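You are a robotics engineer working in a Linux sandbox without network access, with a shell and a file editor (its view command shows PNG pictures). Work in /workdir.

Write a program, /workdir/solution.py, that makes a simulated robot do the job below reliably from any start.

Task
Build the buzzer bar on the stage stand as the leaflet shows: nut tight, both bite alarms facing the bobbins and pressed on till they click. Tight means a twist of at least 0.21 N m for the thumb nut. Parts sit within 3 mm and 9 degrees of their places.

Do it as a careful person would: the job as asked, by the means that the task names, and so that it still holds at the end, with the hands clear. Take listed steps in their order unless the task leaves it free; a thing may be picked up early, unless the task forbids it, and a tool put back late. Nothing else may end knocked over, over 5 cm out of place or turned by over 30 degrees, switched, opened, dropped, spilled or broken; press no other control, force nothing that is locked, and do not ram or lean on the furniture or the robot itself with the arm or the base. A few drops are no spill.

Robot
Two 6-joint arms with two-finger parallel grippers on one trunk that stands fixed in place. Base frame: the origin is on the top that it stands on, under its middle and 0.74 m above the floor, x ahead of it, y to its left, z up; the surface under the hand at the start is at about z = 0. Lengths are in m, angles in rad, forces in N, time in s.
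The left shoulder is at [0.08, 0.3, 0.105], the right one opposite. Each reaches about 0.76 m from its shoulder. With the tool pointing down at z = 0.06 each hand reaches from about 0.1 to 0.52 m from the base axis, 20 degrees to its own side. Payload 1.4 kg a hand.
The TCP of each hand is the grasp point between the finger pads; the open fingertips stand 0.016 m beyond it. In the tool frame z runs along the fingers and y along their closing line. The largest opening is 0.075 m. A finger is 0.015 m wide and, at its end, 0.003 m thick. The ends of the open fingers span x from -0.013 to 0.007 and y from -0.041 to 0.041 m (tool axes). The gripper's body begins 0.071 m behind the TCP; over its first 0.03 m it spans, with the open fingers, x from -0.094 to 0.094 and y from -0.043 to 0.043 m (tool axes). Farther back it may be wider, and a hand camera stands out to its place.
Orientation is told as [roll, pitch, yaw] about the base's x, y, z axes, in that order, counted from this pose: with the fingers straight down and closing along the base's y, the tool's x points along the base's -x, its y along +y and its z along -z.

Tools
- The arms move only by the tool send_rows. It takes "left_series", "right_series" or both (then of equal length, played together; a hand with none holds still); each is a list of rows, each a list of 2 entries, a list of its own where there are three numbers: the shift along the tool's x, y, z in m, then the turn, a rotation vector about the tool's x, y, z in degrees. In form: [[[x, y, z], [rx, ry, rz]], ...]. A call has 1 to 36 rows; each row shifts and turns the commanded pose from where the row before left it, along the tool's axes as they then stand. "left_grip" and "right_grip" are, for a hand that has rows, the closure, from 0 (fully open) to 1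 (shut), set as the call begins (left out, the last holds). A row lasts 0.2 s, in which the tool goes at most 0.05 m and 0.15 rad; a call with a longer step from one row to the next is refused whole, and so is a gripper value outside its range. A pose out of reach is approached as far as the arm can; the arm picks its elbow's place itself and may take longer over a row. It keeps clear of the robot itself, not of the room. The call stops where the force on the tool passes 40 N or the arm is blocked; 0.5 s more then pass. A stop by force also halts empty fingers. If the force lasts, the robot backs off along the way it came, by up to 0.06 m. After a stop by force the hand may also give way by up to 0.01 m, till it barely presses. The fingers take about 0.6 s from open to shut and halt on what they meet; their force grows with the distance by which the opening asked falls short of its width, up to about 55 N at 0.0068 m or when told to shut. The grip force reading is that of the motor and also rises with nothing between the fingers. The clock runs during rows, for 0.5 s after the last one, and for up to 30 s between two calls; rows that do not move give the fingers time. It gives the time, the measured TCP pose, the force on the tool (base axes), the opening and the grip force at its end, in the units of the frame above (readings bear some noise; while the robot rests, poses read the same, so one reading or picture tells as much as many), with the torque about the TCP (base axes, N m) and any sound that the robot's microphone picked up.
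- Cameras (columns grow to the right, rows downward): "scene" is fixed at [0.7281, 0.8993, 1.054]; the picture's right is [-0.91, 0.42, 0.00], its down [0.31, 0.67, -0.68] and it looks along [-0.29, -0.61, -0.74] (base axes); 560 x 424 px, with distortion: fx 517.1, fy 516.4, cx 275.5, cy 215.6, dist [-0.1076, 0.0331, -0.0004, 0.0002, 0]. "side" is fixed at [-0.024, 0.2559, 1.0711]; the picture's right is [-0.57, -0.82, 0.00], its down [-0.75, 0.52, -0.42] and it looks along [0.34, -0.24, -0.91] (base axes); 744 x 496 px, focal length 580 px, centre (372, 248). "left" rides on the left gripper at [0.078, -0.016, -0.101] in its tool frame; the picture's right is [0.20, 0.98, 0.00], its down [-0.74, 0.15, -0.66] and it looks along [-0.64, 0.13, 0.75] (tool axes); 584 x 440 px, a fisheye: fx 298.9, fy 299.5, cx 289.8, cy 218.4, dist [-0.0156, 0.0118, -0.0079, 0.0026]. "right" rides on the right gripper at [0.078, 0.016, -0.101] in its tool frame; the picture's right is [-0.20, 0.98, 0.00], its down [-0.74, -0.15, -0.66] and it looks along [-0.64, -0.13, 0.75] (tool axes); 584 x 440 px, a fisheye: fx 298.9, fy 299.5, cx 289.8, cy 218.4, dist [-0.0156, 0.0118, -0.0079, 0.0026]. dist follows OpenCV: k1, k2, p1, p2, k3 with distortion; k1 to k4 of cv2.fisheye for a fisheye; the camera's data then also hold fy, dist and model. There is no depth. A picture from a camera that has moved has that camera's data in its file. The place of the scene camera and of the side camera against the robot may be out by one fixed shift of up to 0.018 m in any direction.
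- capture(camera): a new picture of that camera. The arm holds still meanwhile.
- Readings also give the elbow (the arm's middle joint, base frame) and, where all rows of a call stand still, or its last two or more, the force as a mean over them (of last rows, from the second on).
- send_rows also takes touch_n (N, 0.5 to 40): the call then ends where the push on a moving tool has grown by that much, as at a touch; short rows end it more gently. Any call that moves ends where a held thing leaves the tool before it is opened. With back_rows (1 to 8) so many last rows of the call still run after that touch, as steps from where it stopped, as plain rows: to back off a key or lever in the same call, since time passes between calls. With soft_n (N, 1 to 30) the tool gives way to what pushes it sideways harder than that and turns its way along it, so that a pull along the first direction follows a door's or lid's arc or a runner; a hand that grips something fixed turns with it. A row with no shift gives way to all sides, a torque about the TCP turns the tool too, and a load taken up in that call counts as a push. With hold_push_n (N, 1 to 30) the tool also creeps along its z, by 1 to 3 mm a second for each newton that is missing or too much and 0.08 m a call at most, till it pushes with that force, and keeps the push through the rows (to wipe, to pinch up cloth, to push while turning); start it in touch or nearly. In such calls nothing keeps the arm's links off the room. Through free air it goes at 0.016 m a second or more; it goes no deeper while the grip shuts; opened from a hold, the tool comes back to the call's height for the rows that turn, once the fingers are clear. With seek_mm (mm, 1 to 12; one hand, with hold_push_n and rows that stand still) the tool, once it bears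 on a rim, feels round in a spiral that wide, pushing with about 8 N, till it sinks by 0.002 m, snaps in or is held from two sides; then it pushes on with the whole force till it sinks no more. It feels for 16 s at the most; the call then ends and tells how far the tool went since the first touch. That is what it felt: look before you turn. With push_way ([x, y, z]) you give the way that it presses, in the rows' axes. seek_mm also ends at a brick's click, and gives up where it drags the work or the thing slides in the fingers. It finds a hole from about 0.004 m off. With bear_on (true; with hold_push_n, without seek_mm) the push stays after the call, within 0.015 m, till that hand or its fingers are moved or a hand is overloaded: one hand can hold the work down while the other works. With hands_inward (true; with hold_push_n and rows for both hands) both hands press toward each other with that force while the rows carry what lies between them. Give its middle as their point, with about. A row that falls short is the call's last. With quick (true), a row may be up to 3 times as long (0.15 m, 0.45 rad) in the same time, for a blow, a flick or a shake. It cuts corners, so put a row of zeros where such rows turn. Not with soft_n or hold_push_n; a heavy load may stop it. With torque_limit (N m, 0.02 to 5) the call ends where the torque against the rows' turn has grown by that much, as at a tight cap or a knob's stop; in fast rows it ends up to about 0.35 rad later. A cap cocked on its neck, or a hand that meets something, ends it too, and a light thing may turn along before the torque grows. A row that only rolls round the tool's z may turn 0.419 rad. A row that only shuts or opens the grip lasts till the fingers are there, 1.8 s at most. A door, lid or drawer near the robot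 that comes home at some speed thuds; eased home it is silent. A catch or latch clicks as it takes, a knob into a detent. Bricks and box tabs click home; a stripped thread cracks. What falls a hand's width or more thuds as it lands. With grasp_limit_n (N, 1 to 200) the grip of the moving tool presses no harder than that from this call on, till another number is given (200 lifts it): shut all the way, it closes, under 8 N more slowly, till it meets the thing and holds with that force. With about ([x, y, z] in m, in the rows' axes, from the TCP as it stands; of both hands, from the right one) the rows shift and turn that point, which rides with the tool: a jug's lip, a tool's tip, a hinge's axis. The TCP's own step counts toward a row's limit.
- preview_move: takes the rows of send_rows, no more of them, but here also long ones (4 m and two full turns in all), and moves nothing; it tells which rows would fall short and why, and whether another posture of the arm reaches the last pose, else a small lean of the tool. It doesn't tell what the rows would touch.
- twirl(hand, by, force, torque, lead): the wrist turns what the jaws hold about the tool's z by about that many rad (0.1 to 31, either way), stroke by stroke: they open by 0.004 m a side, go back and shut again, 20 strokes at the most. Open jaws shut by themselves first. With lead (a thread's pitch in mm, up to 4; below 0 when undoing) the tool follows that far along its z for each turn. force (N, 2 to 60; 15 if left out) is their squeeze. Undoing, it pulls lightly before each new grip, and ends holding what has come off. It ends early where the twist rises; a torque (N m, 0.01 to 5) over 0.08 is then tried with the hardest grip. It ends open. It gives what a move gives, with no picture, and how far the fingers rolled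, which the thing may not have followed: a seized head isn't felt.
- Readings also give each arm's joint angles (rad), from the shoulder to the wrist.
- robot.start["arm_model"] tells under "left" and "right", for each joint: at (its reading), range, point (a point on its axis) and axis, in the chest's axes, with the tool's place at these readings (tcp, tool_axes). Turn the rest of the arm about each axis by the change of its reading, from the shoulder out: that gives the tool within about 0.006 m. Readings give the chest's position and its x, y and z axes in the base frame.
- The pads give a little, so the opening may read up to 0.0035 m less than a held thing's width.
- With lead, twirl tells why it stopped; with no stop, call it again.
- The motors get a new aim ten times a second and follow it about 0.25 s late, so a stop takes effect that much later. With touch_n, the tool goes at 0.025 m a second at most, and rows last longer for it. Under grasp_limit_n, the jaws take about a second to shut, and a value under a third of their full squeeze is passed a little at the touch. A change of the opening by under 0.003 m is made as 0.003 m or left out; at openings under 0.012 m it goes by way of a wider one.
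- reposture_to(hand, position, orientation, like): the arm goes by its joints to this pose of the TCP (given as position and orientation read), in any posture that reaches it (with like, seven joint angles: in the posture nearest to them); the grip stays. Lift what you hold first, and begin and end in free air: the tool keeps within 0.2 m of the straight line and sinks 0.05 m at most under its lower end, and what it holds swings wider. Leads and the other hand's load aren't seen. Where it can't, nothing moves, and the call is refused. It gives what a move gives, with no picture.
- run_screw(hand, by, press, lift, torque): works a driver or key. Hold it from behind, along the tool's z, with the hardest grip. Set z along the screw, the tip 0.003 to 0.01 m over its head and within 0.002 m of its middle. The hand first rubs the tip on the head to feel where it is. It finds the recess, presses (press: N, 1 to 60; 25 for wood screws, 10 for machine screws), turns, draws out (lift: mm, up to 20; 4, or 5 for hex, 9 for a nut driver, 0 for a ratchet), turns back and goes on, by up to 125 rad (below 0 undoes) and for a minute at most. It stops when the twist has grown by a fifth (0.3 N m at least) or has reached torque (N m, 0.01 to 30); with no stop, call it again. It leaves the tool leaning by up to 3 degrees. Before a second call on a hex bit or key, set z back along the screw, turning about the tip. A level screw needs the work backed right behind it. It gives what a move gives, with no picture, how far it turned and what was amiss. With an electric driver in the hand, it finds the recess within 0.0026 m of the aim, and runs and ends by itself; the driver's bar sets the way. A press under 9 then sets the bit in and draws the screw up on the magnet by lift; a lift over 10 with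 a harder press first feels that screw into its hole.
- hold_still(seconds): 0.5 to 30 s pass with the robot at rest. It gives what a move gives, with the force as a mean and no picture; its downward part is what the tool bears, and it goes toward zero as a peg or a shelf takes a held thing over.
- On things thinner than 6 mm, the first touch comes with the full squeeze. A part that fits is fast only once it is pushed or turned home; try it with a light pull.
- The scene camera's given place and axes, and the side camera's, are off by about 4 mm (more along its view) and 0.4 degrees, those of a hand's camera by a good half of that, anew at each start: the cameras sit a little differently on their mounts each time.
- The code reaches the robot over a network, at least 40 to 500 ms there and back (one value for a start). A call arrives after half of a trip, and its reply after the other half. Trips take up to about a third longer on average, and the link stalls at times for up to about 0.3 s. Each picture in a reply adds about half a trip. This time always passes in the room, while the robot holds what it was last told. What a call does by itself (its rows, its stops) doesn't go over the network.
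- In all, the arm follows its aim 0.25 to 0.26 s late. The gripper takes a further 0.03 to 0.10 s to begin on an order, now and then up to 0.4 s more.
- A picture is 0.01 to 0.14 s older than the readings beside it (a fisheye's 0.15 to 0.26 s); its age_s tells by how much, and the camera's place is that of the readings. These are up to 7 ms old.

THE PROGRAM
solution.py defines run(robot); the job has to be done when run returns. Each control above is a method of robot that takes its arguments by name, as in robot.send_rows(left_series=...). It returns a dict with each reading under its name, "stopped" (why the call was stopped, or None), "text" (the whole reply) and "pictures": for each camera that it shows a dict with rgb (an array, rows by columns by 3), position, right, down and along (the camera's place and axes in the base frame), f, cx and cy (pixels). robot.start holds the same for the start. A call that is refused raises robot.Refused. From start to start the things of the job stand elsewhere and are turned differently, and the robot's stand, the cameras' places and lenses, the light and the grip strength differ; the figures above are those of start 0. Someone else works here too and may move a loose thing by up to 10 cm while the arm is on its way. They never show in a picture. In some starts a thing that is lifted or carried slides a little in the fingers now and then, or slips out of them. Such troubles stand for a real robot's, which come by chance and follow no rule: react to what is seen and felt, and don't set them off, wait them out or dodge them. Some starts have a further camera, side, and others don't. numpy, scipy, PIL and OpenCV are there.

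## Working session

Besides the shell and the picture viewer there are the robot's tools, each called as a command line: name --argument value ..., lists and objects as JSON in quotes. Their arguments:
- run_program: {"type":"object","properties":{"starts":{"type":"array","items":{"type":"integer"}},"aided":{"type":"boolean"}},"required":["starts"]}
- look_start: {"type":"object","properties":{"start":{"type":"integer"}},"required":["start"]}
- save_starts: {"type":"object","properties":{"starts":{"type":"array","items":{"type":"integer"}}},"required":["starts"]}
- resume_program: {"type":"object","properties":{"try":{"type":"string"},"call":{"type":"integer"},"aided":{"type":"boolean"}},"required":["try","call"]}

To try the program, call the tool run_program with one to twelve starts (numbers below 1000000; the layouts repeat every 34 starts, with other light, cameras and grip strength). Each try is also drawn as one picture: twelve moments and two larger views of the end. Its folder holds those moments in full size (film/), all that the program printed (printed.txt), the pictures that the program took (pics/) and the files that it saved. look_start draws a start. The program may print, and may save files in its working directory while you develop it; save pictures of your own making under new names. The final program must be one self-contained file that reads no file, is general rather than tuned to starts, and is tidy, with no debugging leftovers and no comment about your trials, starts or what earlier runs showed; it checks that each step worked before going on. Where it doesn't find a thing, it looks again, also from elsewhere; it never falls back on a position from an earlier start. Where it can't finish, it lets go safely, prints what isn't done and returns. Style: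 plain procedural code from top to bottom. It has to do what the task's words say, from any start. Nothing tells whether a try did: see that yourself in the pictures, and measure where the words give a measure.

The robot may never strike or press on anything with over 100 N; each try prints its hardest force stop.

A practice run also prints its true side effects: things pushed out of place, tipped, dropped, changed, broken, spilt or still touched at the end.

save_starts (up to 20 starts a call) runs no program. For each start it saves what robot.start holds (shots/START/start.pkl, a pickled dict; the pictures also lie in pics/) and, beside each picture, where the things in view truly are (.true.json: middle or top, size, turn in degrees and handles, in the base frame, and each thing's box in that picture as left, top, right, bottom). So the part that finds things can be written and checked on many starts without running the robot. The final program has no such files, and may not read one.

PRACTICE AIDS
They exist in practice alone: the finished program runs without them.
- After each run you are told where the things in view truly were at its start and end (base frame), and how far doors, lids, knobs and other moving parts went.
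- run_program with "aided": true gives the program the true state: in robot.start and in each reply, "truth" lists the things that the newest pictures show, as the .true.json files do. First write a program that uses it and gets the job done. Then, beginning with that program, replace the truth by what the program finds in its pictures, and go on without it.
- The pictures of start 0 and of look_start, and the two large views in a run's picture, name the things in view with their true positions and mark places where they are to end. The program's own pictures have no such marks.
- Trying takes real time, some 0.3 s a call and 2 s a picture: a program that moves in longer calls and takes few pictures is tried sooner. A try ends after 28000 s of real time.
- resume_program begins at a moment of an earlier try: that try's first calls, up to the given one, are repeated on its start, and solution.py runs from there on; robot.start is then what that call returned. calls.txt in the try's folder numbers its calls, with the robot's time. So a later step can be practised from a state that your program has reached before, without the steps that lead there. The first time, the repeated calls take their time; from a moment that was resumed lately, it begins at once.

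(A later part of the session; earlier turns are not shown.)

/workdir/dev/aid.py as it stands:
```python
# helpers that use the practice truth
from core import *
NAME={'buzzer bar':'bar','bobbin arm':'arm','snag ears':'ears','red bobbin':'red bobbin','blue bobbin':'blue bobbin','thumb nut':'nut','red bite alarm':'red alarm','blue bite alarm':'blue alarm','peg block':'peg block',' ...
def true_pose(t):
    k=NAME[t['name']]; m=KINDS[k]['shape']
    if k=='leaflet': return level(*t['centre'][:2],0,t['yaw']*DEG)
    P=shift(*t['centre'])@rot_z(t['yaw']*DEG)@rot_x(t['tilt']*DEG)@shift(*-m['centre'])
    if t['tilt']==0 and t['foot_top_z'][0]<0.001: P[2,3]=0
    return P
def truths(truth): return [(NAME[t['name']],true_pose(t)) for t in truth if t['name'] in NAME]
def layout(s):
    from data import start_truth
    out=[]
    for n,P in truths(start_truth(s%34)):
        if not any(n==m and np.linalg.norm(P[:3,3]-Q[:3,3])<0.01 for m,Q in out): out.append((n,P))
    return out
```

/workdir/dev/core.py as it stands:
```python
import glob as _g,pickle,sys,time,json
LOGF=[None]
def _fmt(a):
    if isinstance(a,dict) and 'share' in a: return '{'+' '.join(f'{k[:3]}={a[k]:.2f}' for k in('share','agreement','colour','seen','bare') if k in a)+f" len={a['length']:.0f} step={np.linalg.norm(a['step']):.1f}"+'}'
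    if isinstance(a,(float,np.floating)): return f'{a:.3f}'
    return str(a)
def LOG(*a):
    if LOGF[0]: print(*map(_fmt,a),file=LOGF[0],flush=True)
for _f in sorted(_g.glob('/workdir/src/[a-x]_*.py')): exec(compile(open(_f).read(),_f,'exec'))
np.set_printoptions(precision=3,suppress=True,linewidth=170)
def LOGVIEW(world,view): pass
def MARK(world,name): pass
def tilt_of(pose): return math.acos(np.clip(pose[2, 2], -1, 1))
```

```bash
cd /workdir; cat src/f_motion.py src/k_steps.py
```

```text
# ---------------------------------------------------------------- keeping clear

FAR = 0.05
WIDE = 0.02
PARKED = np.array([0.25, -0.5, 1.65, 1.4, 0.0, 0.0])


def hulls(bodies):
    """The hulls of (shape, pose, padding) triples, gathered in one frame."""
    corners, walls, pads = [], [], []
    for shape, pose, pad in bodies:
        corners.append(carry(pose, shape["corners"]))
        walls.append((shape["walls"] * [1, 1, 1, -1]) @ inv(pose))
        pads.append(np.full(len(shape["radius"]), pad))
    return dict(corners=np.vstack(corners), walls=np.vstack(walls), pads=np.concatenate(pads))


def joined(*scenes):
    return {key: np.concatenate([scene[key] for scene in scenes]) for key in scenes[0]}


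def gaps(shape, poses, scene):
    """For each pose of a shape, a lower bound on its distance from the hulls of a scene, up to FAR."""
    walls, least = scene["walls"], np.full(len(poses), FAR)
    middles = carry(poses, shape["middle"]).astype(np.float32)
    heights = (middles.reshape(-1, 3) @ walls[:, k, :3].T.astype(np.float32) + walls[:, k, 3].astype(np.float32)
               for k in range(6))
    apart = functools.reduce(np.maximum, heights).reshape(middles.shape[:2] + (len(walls),))
    which, own, other = np.nonzero(apart < shape["radius"][:, None] + scene["pads"] + FAR)
    planes = walls[other] @ poses[which]
    first = (planes[..., :3] @ shape["corners"][own].transpose(0, 2, 1)).min(2) + planes[..., 3]
    planes = (shape["walls"][own] * [1, 1, 1, -1]) @ inv(poses)[which]
    second = (planes[..., :3] @ scene["corners"][other].transpose(0, 2, 1)).min(2) + planes[..., 3]
    np.minimum.at(least, which, np.maximum(first.max(1), second.max(1)) - scene["pads"][other])
    return least


def heights(shape, poses):
    return (poses[:, 2, :3] @ shape["points"].T).min(1) + poses[:, 2, 3]


OWN_ARM = hulls([(LINKS[1], np.eye(4), 0.01), (LINKS[0], np.eye(4), 0.01)])
UNSEEN = {"leaflet": model([block("table", 330, 900, -700, 600, 0, 270, edges=False)]),
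          "ears": model([block("table", 0, 900, -700, 700, 0, 120, edges=False)])}


def scene_for(world, arm, without=(), other_arm=True, more=()):
    """All that an arm has to keep clear of, with room left for the tall things that are not found yet.
    The other arm counts as it stands, or else only with what it cannot move out of the way."""
    bodies = [(shape, pose, 0.0) for shape, pose in fixtures(world)] + list(more)
    for thing in world["things"]:
        if thing["pose"] is None:
            bodies += [(UNSEEN[thing["name"]], np.eye(4), 0.0)] if thing["name"] in UNSEEN else []
        elif thing["name"] == "leaflet":
            bodies += [(shape, thing["pose"], 0.008) for shape in (thing["shape"], WALL)]
        elif thing["holder"] != arm["hand"] and not any(thing is other for other in without):
            bodies.append((thing["shape"], pose_of(world, thing), 0.0))
    if other_arm:
        return hulls(bodies + [(shape, pose, 0.025) for shape, pose in arm_bodies(partner(world, arm))])
    return hulls(bodies + [(SHOULDER, mount_of(partner(world, arm)), 0.0)])


def room(arm, q, scene, opening=None, load=None, floor=0.002):
    """How much room is left round the arm, and round a (shape, pose) that it carries, at joint readings (n, 6).
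    For the fingers and the load, the table counts as lying lower by the floor."""
    bodies = arm_bodies(arm, q, opening)
    upper_arm, tool = inv(bodies[1][1]), bodies[-1][1]
    least = [gaps(shape, poses, scene) - 0.008 for shape, poses in bodies[2:5]]
    for shape, poses in bodies[5:] + ([(load[0], tool @ load[1])] if load else []):
        least += [gaps(shape, poses, scene), heights(shape, poses) + floor, gaps(shape, upper_arm @ poses, OWN_ARM)]
    outward = (inv(bodies[0][1]) @ bodies[4][1])[:, 0, 3]
    return np.min(least + [heights(*bodies[3]), heights(*bodies[7]), outward - 0.05], axis=0)


def load_of(arm):
    return (arm["load"]["shape"], arm["load"]["pose"]) if arm["load"] else None


def hand_points(arm, q):
    return carry(tool_at(arm["hand"], q), [[0, 0, 0.02], [0.09, 0, -0.1], [-0.1, 0, -0.07]])


def travel(arm, q):
    """How far the hand has swept at each of a row of joint readings."""
    return np.r_[0, np.cumsum(np.linalg.norm(np.diff(hand_points(arm, q), axis=0), axis=2).max(1))]


def through(arm, corners):
    """Joint readings at small steps along straight lines through the corners."""
    legs = [np.linspace(a, b, 2 + int(travel(arm, np.linspace(a, b, 6))[-1] / 0.012))[1:] for a, b in zip(corners, corners[1:])]
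    return np.vstack([corners[0]] + legs)


def waypoints(world, arm, starts, wild):
    """For each of some joint readings, others with the hand raised, drawn back or tucked in, the more at random the wilder."""
    rng, count, tools = world["rng"], len(starts), tool_at(arm["hand"], starts)
    ways = unit(UP - rng.uniform(0, 1.5, (count, 1)) * tools[:, :3, 2]) + rng.normal(size=(count, 3)) * 0.5 * wild
    tools[:, :3, 3] += ways * rng.uniform(0.02, 0.12 + 0.2 * wild, (count, 1))
    q = joints_for(arm["hand"], tools)[0]
    q[::2, 1:] += (PARKED + [0, -0.1, -0.2, 0, 0, 0] - q[::2])[:, 1:] * rng.uniform(0.3, 1, (count // 2, 1)) * (wild > 0)
    q += rng.normal(size=(count, 6)) * [0.5, 0.2, 0.2, 0.2, 0.3, 0.5] * wild * rng.uniform(size=(count, 1))
    return np.clip(q, JOINT_LOW + 0.05, JOINT_HIGH - 0.05)


def route(world, arm, goal, scene, opening):
    """A free way through the joints' space, grown from both ends; None if none is found.
    Away from its ends it keeps a wide berth, and a narrower one only where nothing else is found."""
    rng, ends = world["rng"], np.array([arm["q"], goal])
    spare = room(arm, ends, scene, opening, load_of(arm))

    def passable(legs, care):
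        ways = [through(arm, leg) for leg in legs]
        q = np.vstack(ways)
        away = np.linalg.norm(hand_points(arm, q)[:, None] - hand_points(arm, ends), axis=-1).max(-1)
        needed = np.minimum((spare + 0.2 * np.maximum(away - 0.02, 0)).min(1) - 0.002, WIDE)
        free = room(arm, q, scene, opening, load_of(arm)) >= np.minimum(needed, care * needed)
        return np.minimum.reduceat(free, np.cumsum([0] + [len(way) for way in ways[:-1]]))

    trees, tried = ([[ends[0]]], [[ends[1]]]), set()
    for stage in range(14):
        care = min(1.0, 1.3 - stage / 14)
        pairs = [pair for pair in itertools.product(*(range(len(tree)) for tree in trees)) if pair not in tried]
        paths = {(a, b): np.array(trees[0][a] + trees[1][b][::-1]) for a, b in pairs}
        pairs.sort(key=lambda pair: np.abs(np.diff(paths[pair], axis=0)).max(1).sum() * rng.uniform(1, 1 + stage / 4))
        tried.update(pairs[:40])
        free = passable([np.array([trees[0][a][-1], trees[1][b][-1]]) for a, b in pairs[:40]], care) if pairs else []
        if any(free):
            return through(arm, paths[pairs[np.argmax(free)]])
        for tree in trees:
            stems = [tree[k] for k in rng.integers(len(tree), size=12)]
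            tips = waypoints(world, arm, np.array([stem[-1] for stem in stems]), min(stage / 4, 1))
            free = passable([np.array([stem[-1], tip]) for stem, tip in zip(stems, tips)], care)
            tree += [stem + [tip] for stem, tip, good in zip(stems, tips, free) if good]
    return None


# ---------------------------------------------------------------- moving

STILL = [[0, 0, 0], [0, 0, 0]]
# Still rows before a picture, after a quick move and after a slow one: the hand goes on sinking when the motors have stopped.
SETTLE, SETTLE_SLOW = 7, 3


def take_reply(world, reply):
    world["reply"] = reply
    world["clicked"] |= any(word in str(reply.get("heard")) for word in ("snap", "click"))
    for hand, arm in world["arms"].items():
        note_pose(world, arm, read_pose(reply, hand))
        arm["opening"] = reply[hand + "_grip_width"]
    return reply


def halted(reply):
    return bool(reply["stopped"]) or any("out of reach" in key for key in reply)


def send(world, arm, aims, opening=None, rest=1, **more):
    """Commands the tool through these poses, as they are read. Tells whether it went all the way."""
    rows = []
    for aim in aims:
        step = to_step(inv(arm["aim"]) @ aim)
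        for left in range(1 + int(max(np.linalg.norm(step[:3]) / 0.049, np.linalg.norm(step[3:]) / 0.147)), 0, -1):
            step = to_step(inv(arm["aim"]) @ aim) / left
            rows.append([np.round(step[:3], 4).tolist(), np.round(step[3:] / DEG, 1).tolist()])
            arm["aim"] = arm["aim"] @ from_step(np.r_[rows[-1][0], np.radians(rows[-1][1])])
    rows += [STILL] * rest
    if opening is not None:
        more[arm["hand"] + "_grip"] = float(np.clip(1 - opening / OPEN, 0, 1))
    for first in range(0, len(rows), 36):
        reply = take_reply(world, world["robot"].send_rows(**{arm["hand"] + "_series": rows[first:first + 36]}, **more))
        if halted(reply):
            arm.update(aim=arm["read"], offset=np.zeros(6))
            LOG("HALT", reply["stopped"], [reply[key] for key in reply if "out of reach" in key], reply[arm["hand"] + "_ft_force"])
            return False
    return True


def follow(world, arm, way, left, opening=None):
    """Sends a way in rows that are the shorter, the less room there is."""
    tools = tool_at(arm["hand"], way)
    turns = Rotation.from_matrix((inv(tools[:-1]) @ tools[1:])[:, :3, :3]).magnitude()
    shares = np.max([np.linalg.norm(np.diff(tools[:, :3, 3], axis=0), axis=1) / 0.047, turns / 0.14,
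                     np.diff(travel(arm, way)) / (0.014 + np.maximum(left[1:], 0))], axis=0)
    time = np.r_[0, np.cumsum(shares)]
    ticks = np.linspace(0, time[-1], 2 + int(time[-1]))[1:]
    q = np.stack([np.interp(ticks, time, column) for column in way.T], -1)
    arm["offset"] = np.zeros(6)
    return send(world, arm, tool_at(arm["hand"], q), opening, rest=SETTLE)


def go(world, arm, goal, opening=None):
    """Moves an arm to joint readings through free air. It sets its opening at the start or, if that is cramped, at the end."""
    scene = scene_for(world, arm)
    if opening is not None and room(arm, arm["q"][None], scene, opening)[0] < 0.004:
        return go(world, arm, goal) and send(world, arm, [], opening)
    way = route(world, arm, goal, scene, opening)
    LOG("go", arm["hand"], None if way is None else travel(arm, way)[-1])
    return way is not None and follow(world, arm, way, room(arm, way, scene, opening, load_of(arm)), opening)


def glide(world, arm, tool, trim=0.0, pace=0.005, rest=1, **more):
    """Moves the tool straight to a true pose. The trim is the share of the present gap between command and reading
    that the command makes up for from now on."""
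    arm["offset"] = arm["offset"] + trim * (to_step(inv(arm["read"]) @ arm["aim"]) - arm["offset"])
    q = np.clip(joints_to(arm, tool)[0], JOINT_LOW + 0.005, JOINT_HIGH - 0.005)
    step = to_step(inv(arm["aim"]) @ tool_at(arm["hand"], q) @ from_step(arm["offset"]))
    count = 1 + int(max(np.linalg.norm(step[:3]), 0.06 * np.linalg.norm(step[3:])) / pace)
    return send(world, arm, [arm["aim"] @ from_step(step * (k + 1) / count) for k in range(count)], rest=rest, **more)


# ---------------------------------------------------------------- the leaflet's steps
# Each: the part, the step whose part bears it, its place on that part, how far above that the post ends,
# and how far above it the part stops till it is turned or pressed home (mm).

STEPS = [
    ("bar", None, (0, 0, 62), 29, 0),
    ("nut", None, (0, 0, 76), 15, 8),
    ("arm", 0, (-85, -30, 14), 30, 0),
    ("arm", 0, (85, -30, 14), 30, 0),
    ("ears", 0, (-85, -30, 22.3), 21.7, 1),
    ("ears", 0, (85, -30, 22.3), 21.7, 1),
    ("red alarm", 0, (-85, -30, 30.4), 13.6, 3),
    ("blue alarm", 0, (85, -30, 30.4), 13.6, 3),
    ("red bobbin", 2, (0, -58, 8), 20, 0),
    ("blue bobbin", 3, (0, -58, 8), 20, 0),
]
HOVER = 0.014
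```

```bash
cd /workdir; grep -nE "^(PICK|PUT|FIT|LOST|SEATED|SITS|FLIP|ASKEW|no plan|RAKE|HEARD|pick: not|MARK step)" runs/031_start148/log.txt | cut -c1-150 | tail -95
```

```text
947:SEATED ears True [0.02  0.063 0.349] [-5.246 -0.016  0.299]
948:MARK step red alarm 307 761.100 look 87
950:PICK red alarm left 0.103 0.063 0.000 [ 0.     0.002  0.042  1.631  1.631 -0.867] [0.416 0.229 0.02 ]
966:PUT red alarm [ 0.203 -0.101  0.   ]
995:PICK red alarm right 0.070 0.063 0.000 [-0.    -0.002  0.042 -1.794  1.794  0.689] [ 0.203 -0.101  0.042]
1024:FIT red alarm 0.209
1091:SITS red alarm True [-0.257 -0.808  1.562] [-0.481  0.239 -0.114]
1095:HEARD 354 snap
1108:SEATED red alarm True [-0.044 -0.053  0.208] [0.227 0.342 0.546]
1109:MARK step blue alarm 358 874.600 look 101
1111:PICK blue alarm right 0.054 0.063 0.000 [ 0.     0.002  0.042  1.872 -1.872  0.59 ] [ 0.351 -0.34   0.02 ]
1157:PUT blue alarm [ 0.345 -0.27   0.   ]
1167:PICK blue alarm right 0.092 0.063 0.000 [-0.    -0.     0.043 -2.158  2.158  0.132] [ 0.349 -0.266  0.043]
1185:PUT blue alarm [ 0.402 -0.301  0.   ]
1194:PICK blue alarm right 0.130 0.063 0.000 [-0.    -0.001  0.055 -1.948  1.948  0.486] [ 0.402 -0.3    0.055]
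1208:FIT blue alarm 0.274
1265:SITS blue alarm True [-0.464 -0.155  2.21 ] [ 0.542  0.111 -0.112]
1268:HEARD 417 snap
1274:SEATED blue alarm True [ 0.003 -0.074  0.049] [ 0.357  0.182 -1.812]
1275:MARK step red bobbin 421 1028.300 look 120
1277:PICK red bobbin right 0.082 0.041 0.000 [-0.001  0.     0.02   0.     2.653  0.   ] [ 0.251 -0.239  0.02 ]
1295:FIT red bobbin 0.341
1371:SITS red bobbin True [ 0.536 -0.55  -1.902] [ 0.158 -0.231  0.062]
1386:SEATED red bobbin True [ 0.107 -0.241 -2.546] [ 5.038 -0.407  0.002]
1387:MARK step blue bobbin 451 1089.600 look 129
1389:PICK blue bobbin right 0.079 0.041 0.000 [ 0.001  0.     0.02  -0.    -2.775 -0.   ] [0.251 0.003 0.02 ]
1407:FIT blue bobbin 0.347
1495:FIT blue bobbin 0.336
1559:FIT blue bobbin 0.395
1636:PUT blue bobbin [ 0.224 -0.207  0.   ]
1652:PUT blue bobbin [ 0.212 -0.235  0.   ]
1665:PICK blue bobbin right 0.107 0.041 0.000 [ 0.001  0.     0.02  -0.    -2.897 -0.   ] [ 0.215 -0.234  0.02 ]
1677:FIT blue bobbin 0.335
1732:FIT blue bobbin 0.372
1798:FIT blue bobbin 0.446
1841:HEARD 626 pop
1857:SITS blue bobbin True [7.566 4.077 0.487] [ 0.561 -2.02   0.279]
1864:SITS blue bobbin False [9.74  4.082 1.89 ] [ 1.418 -2.928  2.576]
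1873:PUT blue bobbin [ 0.216 -0.086  0.   ]
1883:PUT blue bobbin [ 0.328 -0.256  0.   ]
1899:PICK blue bobbin right 0.103 0.041 0.000 [ 0.001  0.     0.02  -0.    -2.897 -0.   ] [ 0.329 -0.256  0.02 ]
1917:FIT blue bobbin 0.517
1999:FIT blue bobbin 0.697
2083:FIT blue bobbin 0.809
2146:PUT blue bobbin [ 0.284 -0.255  0.   ]
2155:PICK blue bobbin right 0.128 0.033 0.000 [ 0.002  0.     0.019 -0.    -2.531 -0.   ] [ 0.283 -0.254  0.019]
2181:FIT blue bobbin 0.363
2183:HEARD 752 thud
2185:LOST blue bobbin
2206:no plan blue bobbin
2222:no plan blue bobbin
2223:RAKE blue bobbin right [ 0.364 -0.207  0.053] [ 0.259 -0.176  0.053] [ 0.054  0.82  -0.57 ]
2233:LOST blue bobbin
2252:no plan blue bobbin
2267:no plan blue bobbin
2268:RAKE blue bobbin right [ 0.355 -0.194  0.02 ] [ 0.262 -0.18   0.02 ] [-0.031  0.456 -0.889]
2279:LOST blue bobbin
2323:no plan blue bobbin
2344:no plan blue bobbin
2345:RAKE blue bobbin left [ 0.308 -0.119  0.018] [ 0.233 -0.198  0.018] [ 0.467 -0.602 -0.647]
2358:LOST blue bobbin
2380:PICK blue bobbin right 0.245 0.028 0.000 [-0.011  0.     0.016  0.     1.641  0.   ] [ 0.259 -0.212  0.02 ]
2405:FIT blue bobbin 1.176
2407:HEARD 822 thud
2409:LOST blue bobbin
2451:PICK blue bobbin right 0.105 0.033 0.000 [-0.002  0.     0.019  0.     2.409  0.   ] [ 0.281 -0.064  0.019]
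2490:FIT blue bobbin 0.468
2582:FIT blue bobbin 0.305
2672:FIT blue bobbin 0.298
2758:PUT blue bobbin [ 0.247 -0.255  0.   ]
2773:PICK blue bobbin right 0.102 0.041 0.000 [-0.001  0.     0.02   0.     2.653  0.   ] [ 0.246 -0.258  0.02 ]
2800:FIT blue bobbin 0.345
2896:FIT blue bobbin 0.547
2988:FIT blue bobbin inf
2989:PUT blue bobbin [ 0.311 -0.255  0.   ]
3007:PICK blue bobbin right 0.059 0.041 0.000 [-0.002  0.     0.019  0.     2.531  0.   ] [ 0.311 -0.258  0.019]
3035:FIT blue bobbin 0.499
3114:FIT blue bobbin 0.429
3185:FIT blue bobbin 0.408
3256:SITS blue bobbin True [ 0.979 -0.715 -0.514] [0.459 0.104 0.192]
3268:SEATED blue bobbin True [-0.054 -0.047 -2.912] [ 2.822 -3.444  0.004]
3269:SEATED bar False [ 0.648  0.461 -0.236] [-0.507  0.132 -0.338]
3282:SEATED bar True [ 0.618  0.478 -0.226] [-0.491  0.216 -0.167]
3283:SEATED nut False [ 0.242  0.168 -0.222] [ 0.307 -3.781 -0.216]
3293:SEATED nut True [ 0.247  0.189 -0.228] [ 0.303 -3.763 -0.216]
3294:SEATED arm False [-0.19  -0.072 -0.452] [-2.346 -0.849 -1.509]
3306:SEATED arm True [-0.15  -0.146 -0.669] [-2.334 -0.657 -0.634]
3307:SEATED arm False [-1.214 -0.644  0.64 ] [ 0.53   4.683 -0.372]
3316:SEATED arm True [-1.164 -0.562  0.616] [ 0.648  4.68  -0.145]
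3317:SEATED ears True [-0.694 -1.626  0.191] [ 0.62  -0.478  0.38 ]
3318:SEATED ears True [-0.588 -0.434  2.093] [ 1.16  -0.097  0.941]
3319:SEATED red alarm True [-0.826 -1.692  0.861] [ 0.77  -0.477  1.67 ]
3320:SEATED blue alarm True [-0.398 -0.873  2.279] [ 0.344  0.048 -0.486]
3321:SEATED red bobbin True [ 0.308 -0.868 -3.424] [3.464 1.358 0.35 ]
3322:SEATED blue bobbin True [ 0.124  0.001 -3.255] [ 2.902 -2.286  0.032]
```

View /workdir/runs/031_start148/film.png

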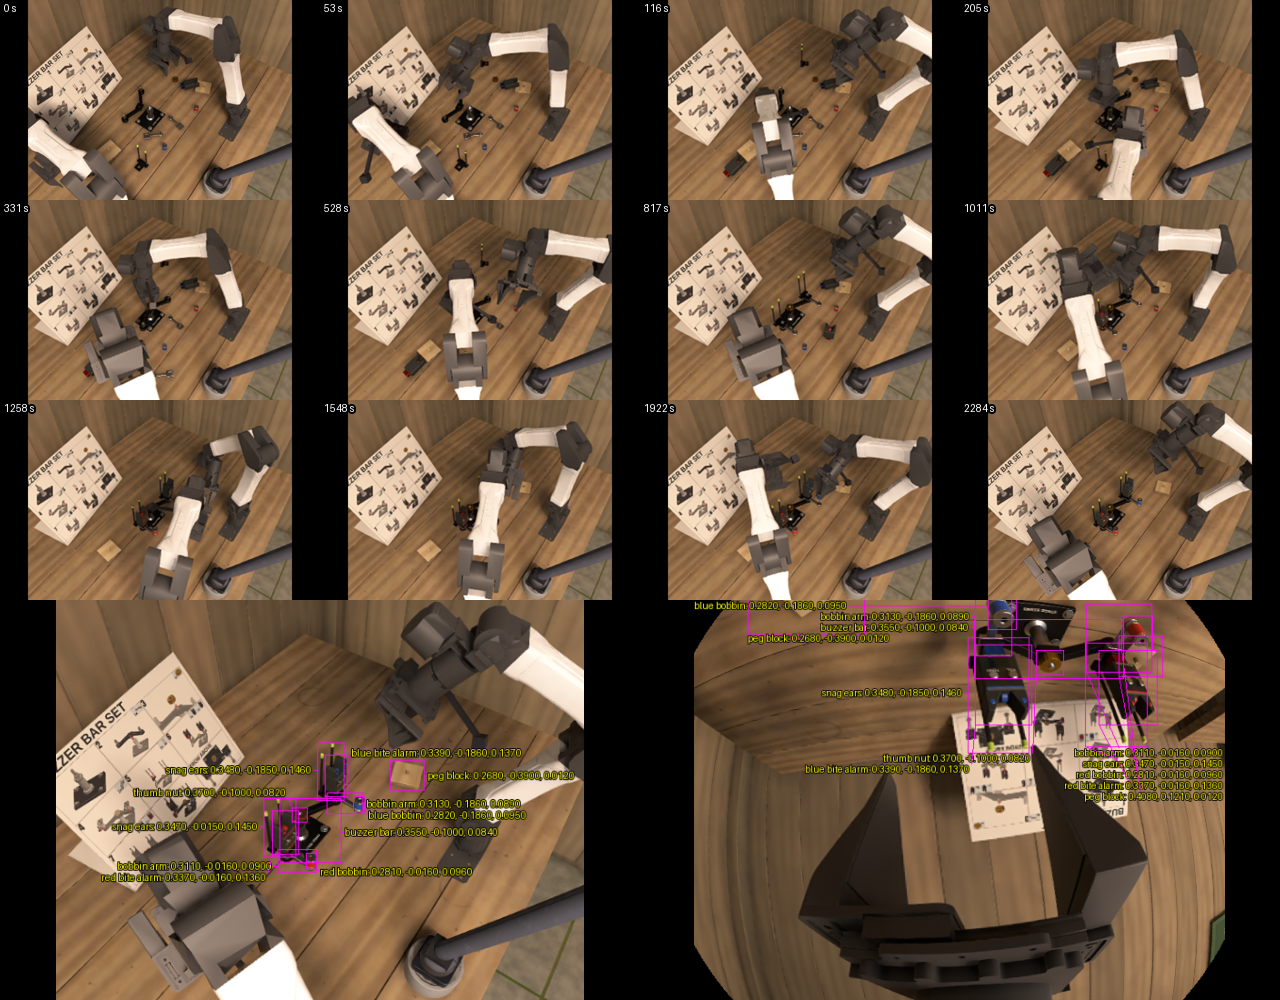

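```bash
cd /workdir; sed -n 1407,1560p runs/031_start148/log.txt | grep -vE "seen (peg|leaflet|red|nut|stand)" | cut -c1-170
```

```text
FIT blue bobbin 0.347
go right 0.315
watch 0.086 0.583 0.899 0.329
go left 0.501
look 133 right
   seen arm True 1.000 86.952 -0.030 0.840 {sha=0.58 agr=0.25 col=0.00 see=1.00 bar=0.39 len=135 step=1.4}
   seen bar True 1.000 187.234 0.253 0.703 {sha=0.92 agr=0.73 col=0.00 see=1.00 bar=0.26 len=168 step=0.9}
   shifted arm {sha=0.67 agr=0.70 col=0.00 see=0.83 bar=0.48 len=237 step=6.3}
   seen arm True 0.702 113.196 0.184 3.458 {sha=0.72 agr=0.70 col=0.00 see=0.85 bar=0.48 len=248 step=3.5}
   shifted blue bobbin {sha=0.65 agr=-0.06 col=0.18 see=0.60 bar=1.00 len=241 step=6.9}
   seen blue bobbin True 0.593 57.382 -0.104 11.828 {sha=0.69 agr=-0.10 col=0.14 see=0.60 bar=1.00 len=228 step=3.2}
   seen blue alarm True 1.000 154.903 -0.053 1.442 {sha=0.67 agr=0.55 col=0.00 see=1.00 bar=1.00 len=381 step=2.1}
   seen ears True 0.816 113.685 0.109 2.843 {sha=0.94 agr=0.58 col=0.00 see=0.72 bar=0.87 len=431 step=0.8}
   shifted ears {sha=0.94 agr=0.73 col=0.00 see=0.91 bar=0.72 len=615 step=5.1}
   seen ears True 0.974 230.371 0.135 6.615 {sha=0.94 agr=0.71 col=0.00 see=0.91 bar=0.71 len=618 step=1.6}
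look 134 left
   seen bar True 0.311 43.494 0.263 1.391 {sha=0.93 agr=0.70 col=0.00 see=0.14 bar=0.35 len=34 step=1.5}
   seen arm True 0.933 68.087 0.142 1.714 {sha=0.69 agr=0.67 col=0.00 see=1.00 bar=0.39 len=114 step=1.5}
   seen blue bobbin True 0.321 17.540 0.215 2.478 {sha=0.88 agr=0.80 col=0.92 see=0.43 bar=1.00 len=80 step=3.0}
   seen blue alarm True 1.000 88.709 0.101 0.805 {sha=0.81 agr=0.65 col=0.51 see=1.00 bar=0.84 len=351 step=2.6}
   seen ears True 1.000 115.783 0.122 0.999 {sha=0.93 agr=0.78 col=0.00 see=1.00 bar=0.96 len=431 step=1.2}
lined [  6.344  -5.43   24.278 -11.369 -28.528  -2.363]
look 135 right
   seen arm True 1.000 83.409 -0.007 0.813 {sha=0.61 agr=0.20 col=0.00 see=1.00 bar=0.32 len=96 step=0.5}
   shifted arm {sha=0.88 agr=0.96 col=0.00 see=0.85 bar=0.37 len=178 step=4.9}
   seen arm True 0.942 107.840 0.355 3.346 {sha=0.90 agr=0.97 col=0.00 see=0.82 bar=0.39 len=182 step=4.0}
   seen bar True 1.000 181.301 0.256 0.666 {sha=0.93 agr=0.84 col=0.00 see=1.00 bar=0.26 len=164 step=1.3}
   seen blue bobbin True 0.630 51.131 -0.220 2.659 {sha=0.56 agr=-0.03 col=0.00 see=0.60 bar=1.00 len=224 step=1.2}
   seen blue alarm True 1.000 149.262 -0.040 0.903 {sha=0.69 agr=0.48 col=0.00 see=1.00 bar=1.00 len=381 step=2.2}
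   seen ears True 0.785 100.952 0.082 0.771 {sha=0.90 agr=0.63 col=0.00 see=0.69 bar=0.92 len=397 step=1.4}
   shifted ears {sha=0.93 agr=0.82 col=0.00 see=1.00 bar=0.78 len=677 step=7.3}
   seen ears True 1.000 217.412 0.118 5.925 {sha=0.93 agr=0.82 col=0.00 see=1.00 bar=0.78 len=678 step=0.7}
look 136 left
   seen arm True 1.000 68.428 0.151 1.881 {sha=0.69 agr=0.69 col=0.00 see=1.00 bar=0.47 len=137 step=1.4}
   seen bar True 0.311 43.499 0.273 0.996 {sha=0.96 agr=0.57 col=0.00 see=0.12 bar=0.35 len=30 step=0.4}
   seen blue bobbin True 0.358 16.968 0.255 1.257 {sha=0.93 agr=0.75 col=0.97 see=0.46 bar=0.77 len=64 step=2.2}
   seen blue alarm True 1.000 88.526 0.074 0.658 {sha=0.78 agr=0.67 col=0.49 see=1.00 bar=0.86 len=353 step=1.0}
   seen ears True 1.000 113.628 0.114 1.027 {sha=0.92 agr=0.80 col=0.00 see=1.00 bar=0.95 len=431 step=1.0}
lined [ -1.495  -3.416  21.318 -14.085   3.632  -0.929]
lined [-0.487 -1.467 20.848 -6.803  2.28  -0.495]
lined [-0.926 -0.367 21.386 -5.338  1.102  0.569]
lined [-0.457  0.474 22.273  1.588  1.239  1.335]
MARK lined 472 1142.900 look 136
lower 17.000 [-0.33   0.977 18.255  1.356  1.083  2.224] [-1.1, 0.3, 1.2]
lower 13.000 [-0.416  0.169 15.174  0.937 -3.121  2.989] [0.3, -0.2, 5.2]
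lower 9.000 [  1.268   3.349  13.622  17.219 -11.327  -0.136] [0.9, -0.5, 7.0]
wiggle [ 0.472  3.215 13.634 10.669 -0.479 45.325] [1.0, 3.0, 1.9]
wiggle [-1.16   2.47  10.956  1.335 -1.92   5.407] [-0.5, -1.9, -3.5]
lower 5.956 [-0.628  1.661  8.422  4.861 -0.27   2.626] [0.8, 0.2, 6.1]
lower 1.956 [ 0.967  2.873  7.18  16.739 -7.282  3.843] [-4.1, 0.7, 13.5]
wiggle [ 1.324  3.239  7.995 11.923 -3.049 51.047] [-3.9, 4.6, 10.2]
wiggle [ 1.357  3.164  7.867 13.279 -6.223 10.41 ] [-4.5, -1.1, 8.9]
wiggle [  1.072   2.991   8.096  13.21  -13.597 -45.107] [-2.8, -1.9, 4.8]
wiggle [ 0.722  3.026  8.129 19.565 -8.034 -5.928] [0.3, 1.3, 7.8]
wiggle [  0.556   2.894   8.316  24.394 -10.761  40.789] [-0.1, 2.1, 5.1]
wiggle [ 0.863  3.226  8.217 20.48  -5.764  9.333] [-2.8, -0.2, 2.9]
wiggle [  1.134   3.178   8.373  21.595   0.006 -43.281] [-2.5, -1.8, 3.6]
wiggle [ 1.559  3.475  8.233 18.473 -0.172 -4.043] [-1.4, 3.2, 7.0]
look 137 right
   seen arm True 1.000 76.816 -0.016 0.768 {sha=0.59 agr=0.23 col=0.00 see=1.00 bar=0.32 len=97 step=1.1}
   seen arm True 0.779 101.175 0.333 1.314 {sha=0.87 agr=0.98 col=0.00 see=0.83 bar=0.40 len=179 step=3.3}
   seen bar True 1.000 166.151 0.248 0.594 {sha=0.92 agr=0.84 col=0.00 see=1.00 bar=0.27 len=166 step=0.9}
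   seen blue bobbin True 0.642 49.659 0.172 3.854 {sha=0.87 agr=0.51 col=0.00 see=0.59 bar=1.00 len=94 step=3.3}
   seen blue alarm True 1.000 132.880 -0.059 0.794 {sha=0.67 agr=0.52 col=0.00 see=1.00 bar=1.00 len=325 step=1.8}
   seen ears True 1.000 121.330 0.111 0.681 {sha=0.93 agr=0.67 col=0.00 see=1.00 bar=0.91 len=541 step=0.8}
   seen ears True 1.000 195.950 0.099 0.689 {sha=0.91 agr=0.78 col=0.00 see=1.00 bar=0.78 len=594 step=1.4}
FIT blue bobbin 0.336
go right 0.616
watch 0.669 0.917 0.907 0.183
go left 0.517
look 138 right
   seen arm True 0.183 38.751 0.295 0.823 {sha=0.84 agr=0.88 col=0.00 see=0.15 bar=0.29 len=14 step=2.8}
   seen arm True 0.952 113.511 0.185 1.214 {sha=0.72 agr=0.80 col=0.00 see=0.76 bar=0.35 len=157 step=2.5}
   seen bar True 0.726 175.450 0.186 0.640 {sha=0.86 agr=0.86 col=0.00 see=0.83 bar=0.29 len=162 step=1.2}
   seen blue bobbin True 0.543 42.303 0.016 2.890 {sha=0.70 agr=0.59 col=0.00 see=0.72 bar=1.00 len=198 step=3.3}
   seen blue alarm True 1.000 120.874 -0.093 0.958 {sha=0.63 agr=0.58 col=0.00 see=1.00 bar=1.00 len=297 step=1.4}
   seen ears True 1.000 160.084 0.128 1.046 {sha=0.94 agr=0.83 col=0.00 see=1.00 bar=0.72 len=505 step=1.0}
look 139 left
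   seen arm True 0.875 96.748 -0.104 1.987 {sha=0.52 agr=0.14 col=0.00 see=1.00 bar=0.68 len=277 step=4.4}
   seen bar True 0.158 66.316 0.202 1.620 {sha=0.88 agr=0.61 col=0.00 see=0.06 bar=0.43 len=32 step=0.6}
   seen blue bobbin True 0.778 50.590 0.184 3.012 {sha=0.85 agr=0.79 col=0.99 see=0.74 bar=1.00 len=233 step=3.0}
   vague blue alarm True 0.211 59.308 -0.334 1.217 {sha=0.50 agr=-0.22 col=0.49 see=0.28 bar=1.00 len=158 step=0.7}
lined [ 0.999 -2.064 22.214 -5.046 -0.859 -2.265]
look 140 right
   seen arm True 0.885 120.052 0.137 1.095 {sha=0.68 agr=0.76 col=0.00 see=0.71 bar=0.41 len=154 step=3.1}
   seen arm True 0.212 39.941 -0.146 0.812 {sha=0.40 agr=0.69 col=0.00 see=0.24 bar=0.39 len=38 step=1.4}
   seen bar True 0.743 178.812 0.212 0.621 {sha=0.88 agr=0.89 col=0.00 see=0.84 bar=0.28 len=176 step=1.1}
   seen blue bobbin True 0.519 42.218 0.038 2.706 {sha=0.71 agr=0.78 col=0.00 see=0.63 bar=1.00 len=98 step=0.7}
   seen blue alarm True 1.000 139.086 0.013 0.768 {sha=0.75 agr=0.48 col=0.08 see=1.00 bar=1.00 len=385 step=1.3}
   seen ears True 0.988 185.421 0.134 0.643 {sha=0.94 agr=0.80 col=0.00 see=0.95 bar=0.69 len=576 step=1.5}
look 141 left
   seen arm True 0.875 97.021 -0.064 1.311 {sha=0.55 agr=0.20 col=0.00 see=1.00 bar=0.65 len=283 step=4.3}
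   seen bar True 0.158 66.283 0.204 1.510 {sha=0.89 agr=0.61 col=0.00 see=0.06 bar=0.42 len=32 step=0.8}
   seen blue bobbin True 0.778 47.825 0.145 1.970 {sha=0.82 agr=0.70 col=0.98 see=0.76 bar=1.00 len=236 step=2.7}
   vague blue alarm True 0.211 59.197 -0.347 1.186 {sha=0.48 agr=-0.17 col=0.50 see=0.27 bar=1.00 len=156 step=1.2}
lined [ 1.747 -2.073 21.348  0.064  2.125  0.318]
lined [ 0.356 -1.852 21.133 -1.97   2.669  0.806]
lined [-0.21  -0.211 21.628 -0.797  0.704 -5.523]
MARK lined 500 1188.500 look 141
lower 17.000 [ 0.064  0.373 17.178 -0.465  0.536 -4.351] [-0.6, -0.3, 1.0]
lower 13.000 [-1.751  0.395 15.119  2.641 15.393 -7.58 ] [0.6, -3.1, 4.0]
lower 9.000 [-4.819  0.512 14.304  5.406 30.185 -6.494] [1.7, -2.0, 5.3]
wiggle [-0.886  3.017 14.835 -0.668 24.307 41.269] [-2.9, 4.7, 0.8]
wiggle [-2.851  2.676 14.5    1.419 25.614 -2.822] [1.4, -4.8, 3.6]
wiggle [ -4.905   2.36   14.205   4.75   21.554 -52.666] [1.3, -5.3, 3.4]
wiggle [-4.157  2.361 14.207 14.136 22.175 -2.128] [-1.6, 1.4, 1.3]
wiggle [-4.593  0.312 14.454 11.302 20.26  47.038] [2.6, -2.8, 1.3]
wiggle [-3.146 -1.432 14.417  8.792 20.818  5.246] [3.1, -0.4, 1.8]
wiggle [ -0.442  -1.835  14.558   3.378  19.626 -46.523] [2.5, -0.6, 1.2]
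wiggle [-0.262 -1.519 14.313 -2.977 23.564 -7.559] [-4.3, 2.4, 1.6]
look 142 right
   seen arm True 0.885 112.615 0.012 1.026 {sha=0.55 agr=0.80 col=0.00 see=0.69 bar=0.34 len=118 step=3.9}
   seen arm True 0.971 86.472 -0.029 0.780 {sha=0.56 agr=0.40 col=0.00 see=1.00 bar=0.39 len=126 step=1.5}
   seen bar True 0.946 188.221 0.231 0.592 {sha=0.90 agr=0.92 col=0.00 see=1.00 bar=0.26 len=176 step=0.8}
   seen blue bobbin True 0.519 40.565 0.047 3.834 {sha=0.73 agr=0.59 col=0.00 see=0.73 bar=1.00 len=196 step=3.3}
   seen blue alarm True 1.000 130.132 -0.022 0.786 {sha=0.71 agr=0.51 col=0.00 see=1.00 bar=1.00 len=340 step=1.6}
   shifted ears {sha=0.92 agr=0.76 col=0.00 see=1.00 bar=0.79 len=581 step=9.4}
   seen ears True 1.000 173.276 0.127 5.199 {sha=0.94 agr=0.73 col=0.00 see=1.00 bar=0.80 len=574 step=1.5}
FIT blue bobbin 0.395
go right 0.009
```

```bash
cd /workdir; cat dev/cu.py; cat dev/harness.py | head -80; sed -n 1389,1406p runs/031_start148/log.txt | cut -c1-170; ls runs/031_start148/views | head -5; ls runs/031_start148/marks | tail -30
```

```text
# close-ups: cu.py run name view... [-h half] [-n px] [-p plain]
import sys; sys.path.insert(0,'/workdir/dev')
from harness import *
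import view as V, hand0
def getv(run,n):
    d=pickle.load(open(f'/workdir/runs/{run}/views/{int(n):03d}.pkl','rb')); d['pic']['rgb']=cv2.imdecode(d['pic']['rgb'],1); return d
def closeups(run,name,n,half=None,px=400,near=None):
    d=getv(run,n); p=d['pic']; Ci=inv(d['C'])
    T=[(nm,Ci@P) for nm,P,_,_ in d['things']]
    at=d['tool'][:3,3] if near is None else np.array(near)
    P=min((P for nm,P,_,_ in d['things'] if nm==name),key=lambda P:np.linalg.norm(P[:3,3]-at)); sh=KINDS[name]['shape']
    im,warp=hand0.closeup(p,carry(Ci@P,[sh['centre']])[0],half or sh['size']*1.3,px,up=d['C'][2,:3])
    plain=im.copy(); H=[(s,Ci@Q) for s,Q in hand_bodies(d['hand'],d['tool'],d['opening'])]
    for nm,Q in T:
        if nm!='leaflet': hand0.draw(im,p,KINDS[nm]['shape'],Q,[(KINDS[m]['shape'],R) for m,R in T if R is not Q],warp,(0,255,0) if nm==name else (255,0,255))
    cv2.putText(plain,str(n),(4,14),0,0.5,(255,255,0))
    return plain,im
if __name__=='__main__':
    a=sys.argv[1:]; o={}
    while a[-2:-1] and a[-2].startswith('-'): o[a[-2]]=float(a[-1]); a=a[:-2]
    R=[closeups(a[0],a[1],n,o.get('-h'),int(o.get('-n',400))) for n in a[2:]]
    V.save(V.grid([r[0] for r in R]+[r[1] for r in R],len(R)))
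# dev only: logging, checkpoints, comparison with the truth
import sys,os; sys.path.insert(0,'/workdir/dev')
import core
from core import *
from aid import truths,NAME
class Counted:
    def __init__(s,robot,n=0): s.r=robot; s.n=n; s.start=robot.start; s.Refused=robot.Refused; s.truth=None
    def __getattr__(s,k):
        f=getattr(s.r,k)
        def g(**a):
            s.n+=1; r=f(**a); s.truth=r.get('truth') or s.truth
            new={k:v for k,v in r.items() if not k.startswith(('left','right','chest')) and k not in('t','text','stopped','pictures','truth','taken','stops so far') and not k.startswith('stopped')}
            if new: LOG('EXTRA',s.n,new)
            return r
        return g
LAST={}
def logview(world,view):
    arm=view['arm']; C=camera_of(arm); os.makedirs('views',exist_ok=True); R=world['robot']
    S=[(t['name'],pose_of(world,t),t['sure'],t['last']==world['looks']) for t in world['things'] if t['pose'] is not None]
    pic=dict(view['picture']); pic['rgb']=cv2.imencode('.png',pic['rgb'])[1]
    pickle.dump(dict(pic=pic,C=C,things=S,truth=R.truth,n=R.n,t=world['reply'].get('t'),hand=arm['hand'],tool=tool_of(arm),opening=arm['opening']),open(f"views/{world['looks']:03d}.pkl",'wb'))
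    if R.truth:
        for t in world['things']:
            if t['seat'] and t['last']==world['looks'] and t is [x['part'] for x in world['steps'] if x['part']['seat']][-1]:
                c=[x for x in R.truth if NAME.get(x['name'])==t['name']]
                if c:
                    x=min(c,key=lambda x:np.linalg.norm(x['centre']-t['pose'][:3,3])); LOG('   ON',t['name'],x['centre'],x['yaw'],x['tilt'],x['foot_top_z'],'est z',t['pose'][2,3]*1000)
    if R.truth and arm['load']:
        t=arm['load']; T=truths(R.truth); P=pose_of(world,t)
        ref=[x for x in named(world,'bar') if x is not t and x['seat']]
        c=[Q for n,Q in T if n==t['name']]
        if c:
            mid=[t['shape']['centre']]; Q=min(c,key=lambda Q:np.linalg.norm(Q[:3,3]-P[:3,3])); d=carry(P,mid)[0]-carry(Q,mid)[0]
            B=[Q for n,Q in T if n=='bar']; m=[KINDS['bar']['shape']['centre']]
            e=d-(carry(ref[0]['pose'],m)[0]-carry(B[0],m)[0]) if ref and B else d*np.nan
            LOG('   TRUTH',t['name'],'abs',d*1e3,'rel',e*1e3,'tilt',round(tilt_of(P)/DEG,1),round(tilt_of(Q)/DEG,1),'dyaw',round(wrap(yaw_of(P)-yaw_of(Q))/DEG,1))
def mark(world,name):
    R=world['robot']; os.makedirs('marks',exist_ok=True); LOG('MARK',name,R.n,world['reply'].get('t'))
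    strip=lambda t:{k:t.pop(k) for k in list(t) if k in('shape','rests') or isinstance(k,tuple)}
    kept=[strip(t) for t in world['things']+[world['probe']]]
    pickle.dump(dict(world,robot=None,reply={k:v for k,v in world['reply'].items() if k!='pictures'}),open(f'marks/{R.n}.pkl','wb'))
    for t,k in zip(world['things']+[world['probe']],kept): t.update(k)
core.LOGVIEW=logview; core.MARK=mark
def begin(robot):
    LOGF[0]=open('log.txt','w'); return new_world(Counted(robot))
def load(robot,folder,n):
    LOGF[0]=open('log.txt','w'); world=pickle.load(open(f'/workdir/runs/{folder}/marks/{n}.pkl','rb')); world['robot']=Counted(robot,n); world.setdefault('hints',[])
    for t in world['things']+[world['probe']]: t.update(KINDS[t['name']]); t.setdefault('give',0.0)
    return world
def job(world,upto=99):
    if 'steps' not in world:
        LOG('READY',get_ready(world)); world['steps']=assign_parts(world); mark(world,'ready')
    if not any(t['seat'] for t in world['things']):
        clear_site(world,world['steps']); world['cleared']=True
    for k,step in enumerate(world['steps'][:upto]):
        if step['part']['seat']: continue
        mark(world,f'step {k} {step["part"]["name"]}')
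        if not do_step(world,step,world['steps']): print('failed',k); LOG('FAILED',k); return
    mark(world,'end')
import faulthandler
def watchdog(seconds): faulthandler.dump_traceback_later(seconds,exit=True)
_begin,_load=begin,load
def begin(robot,seconds=2700): watchdog(seconds); return _begin(robot)
def load(robot,folder,n,seconds=1800): watchdog(seconds); return _load(robot,folder,n)
import glob
def marks(run): return sorted(int(os.path.basename(f)[:-4]) for f in glob.glob(f'/workdir/runs/{run}/marks/*.pkl'))
def getw(run,n):
    world=pickle.load(open(f'/workdir/runs/{run}/marks/{n}.pkl','rb')); world.setdefault('leniency',0); world.setdefault('hints',[])
    for t in world['things']+[world['probe']]: t.update(KINDS[t['name']]); t.setdefault('fallen',False); t.setdefault('hint',None); t.setdefault('give',0.0)
    return world
PICK blue bobbin right 0.079 0.041 0.000 [ 0.001  0.     0.02  -0.    -2.775 -0.   ] [0.251 0.003 0.02 ]
go right 0.648
look 130 right
   seen arm True 0.663 108.555 -0.009 2.437 {sha=0.58 agr=0.40 col=0.00 see=0.50 bar=0.52 len=268 step=2.0}
   seen blue bobbin True 1.000 39.605 -0.004 0.955 {sha=0.69 agr=0.53 col=0.35 see=1.00 bar=1.00 len=320 step=1.3}
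   seen red bobbin True 1.000 85.953 0.081 2.250 {sha=0.75 agr=0.83 col=0.57 see=1.00 bar=1.00 len=606 step=1.6}
   seen peg block True 0.388 94.485 0.077 6.009 {sha=0.74 agr=0.58 col=0.00 see=0.47 bar=1.00 len=145 step=2.1}
look 131 right
   seen arm True 0.635 123.104 -0.004 2.561 {sha=0.60 agr=0.29 col=0.00 see=0.36 bar=0.48 len=199 step=0.8}
   seen blue bobbin True 1.000 48.266 -0.057 0.974 {sha=0.62 agr=0.67 col=0.42 see=1.00 bar=1.00 len=389 step=2.1}
   seen red bobbin True 1.000 123.078 0.078 1.472 {sha=0.75 agr=0.84 col=0.83 see=1.00 bar=1.00 len=823 step=1.7}
   seen peg block True 0.212 64.612 0.130 6.343 {sha=0.78 agr=0.88 col=0.00 see=0.26 bar=1.00 len=85 step=1.3}
at grip [-0.091 -0.646  0.47   3.736 -0.995  8.153] [-1.5, -0.2, 1.8]
closed 19.000 19.200 30.200
look 132 right
   seen arm True 0.625 140.822 -0.021 3.398 {sha=0.58 agr=0.31 col=0.00 see=0.43 bar=0.51 len=284 step=1.9}
   seen blue bobbin True 0.556 56.054 0.043 1.970 {sha=0.72 agr=0.66 col=0.54 see=0.60 bar=1.00 len=258 step=2.9}
   seen red bobbin True 1.000 163.584 0.022 2.452 {sha=0.69 agr=0.81 col=0.87 see=1.00 bar=1.00 len=1026 step=1.2}
001.pkl
002.pkl
003.pkl
004.pkl
005.pkl
235.pkl
247.pkl
267.pkl
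277.pkl
297.pkl
307.pkl
345.pkl
358.pkl
409.pkl
421.pkl
441.pkl
45.pkl
451.pkl
472.pkl
500.pkl
523.pkl
575.pkl
598.pkl
624.pkl
667.pkl
690.pkl
718.pkl
73.pkl
846.pkl
85.pkl
869.pkl
890.pkl
932.pkl
954.pkl
994.pkl
```

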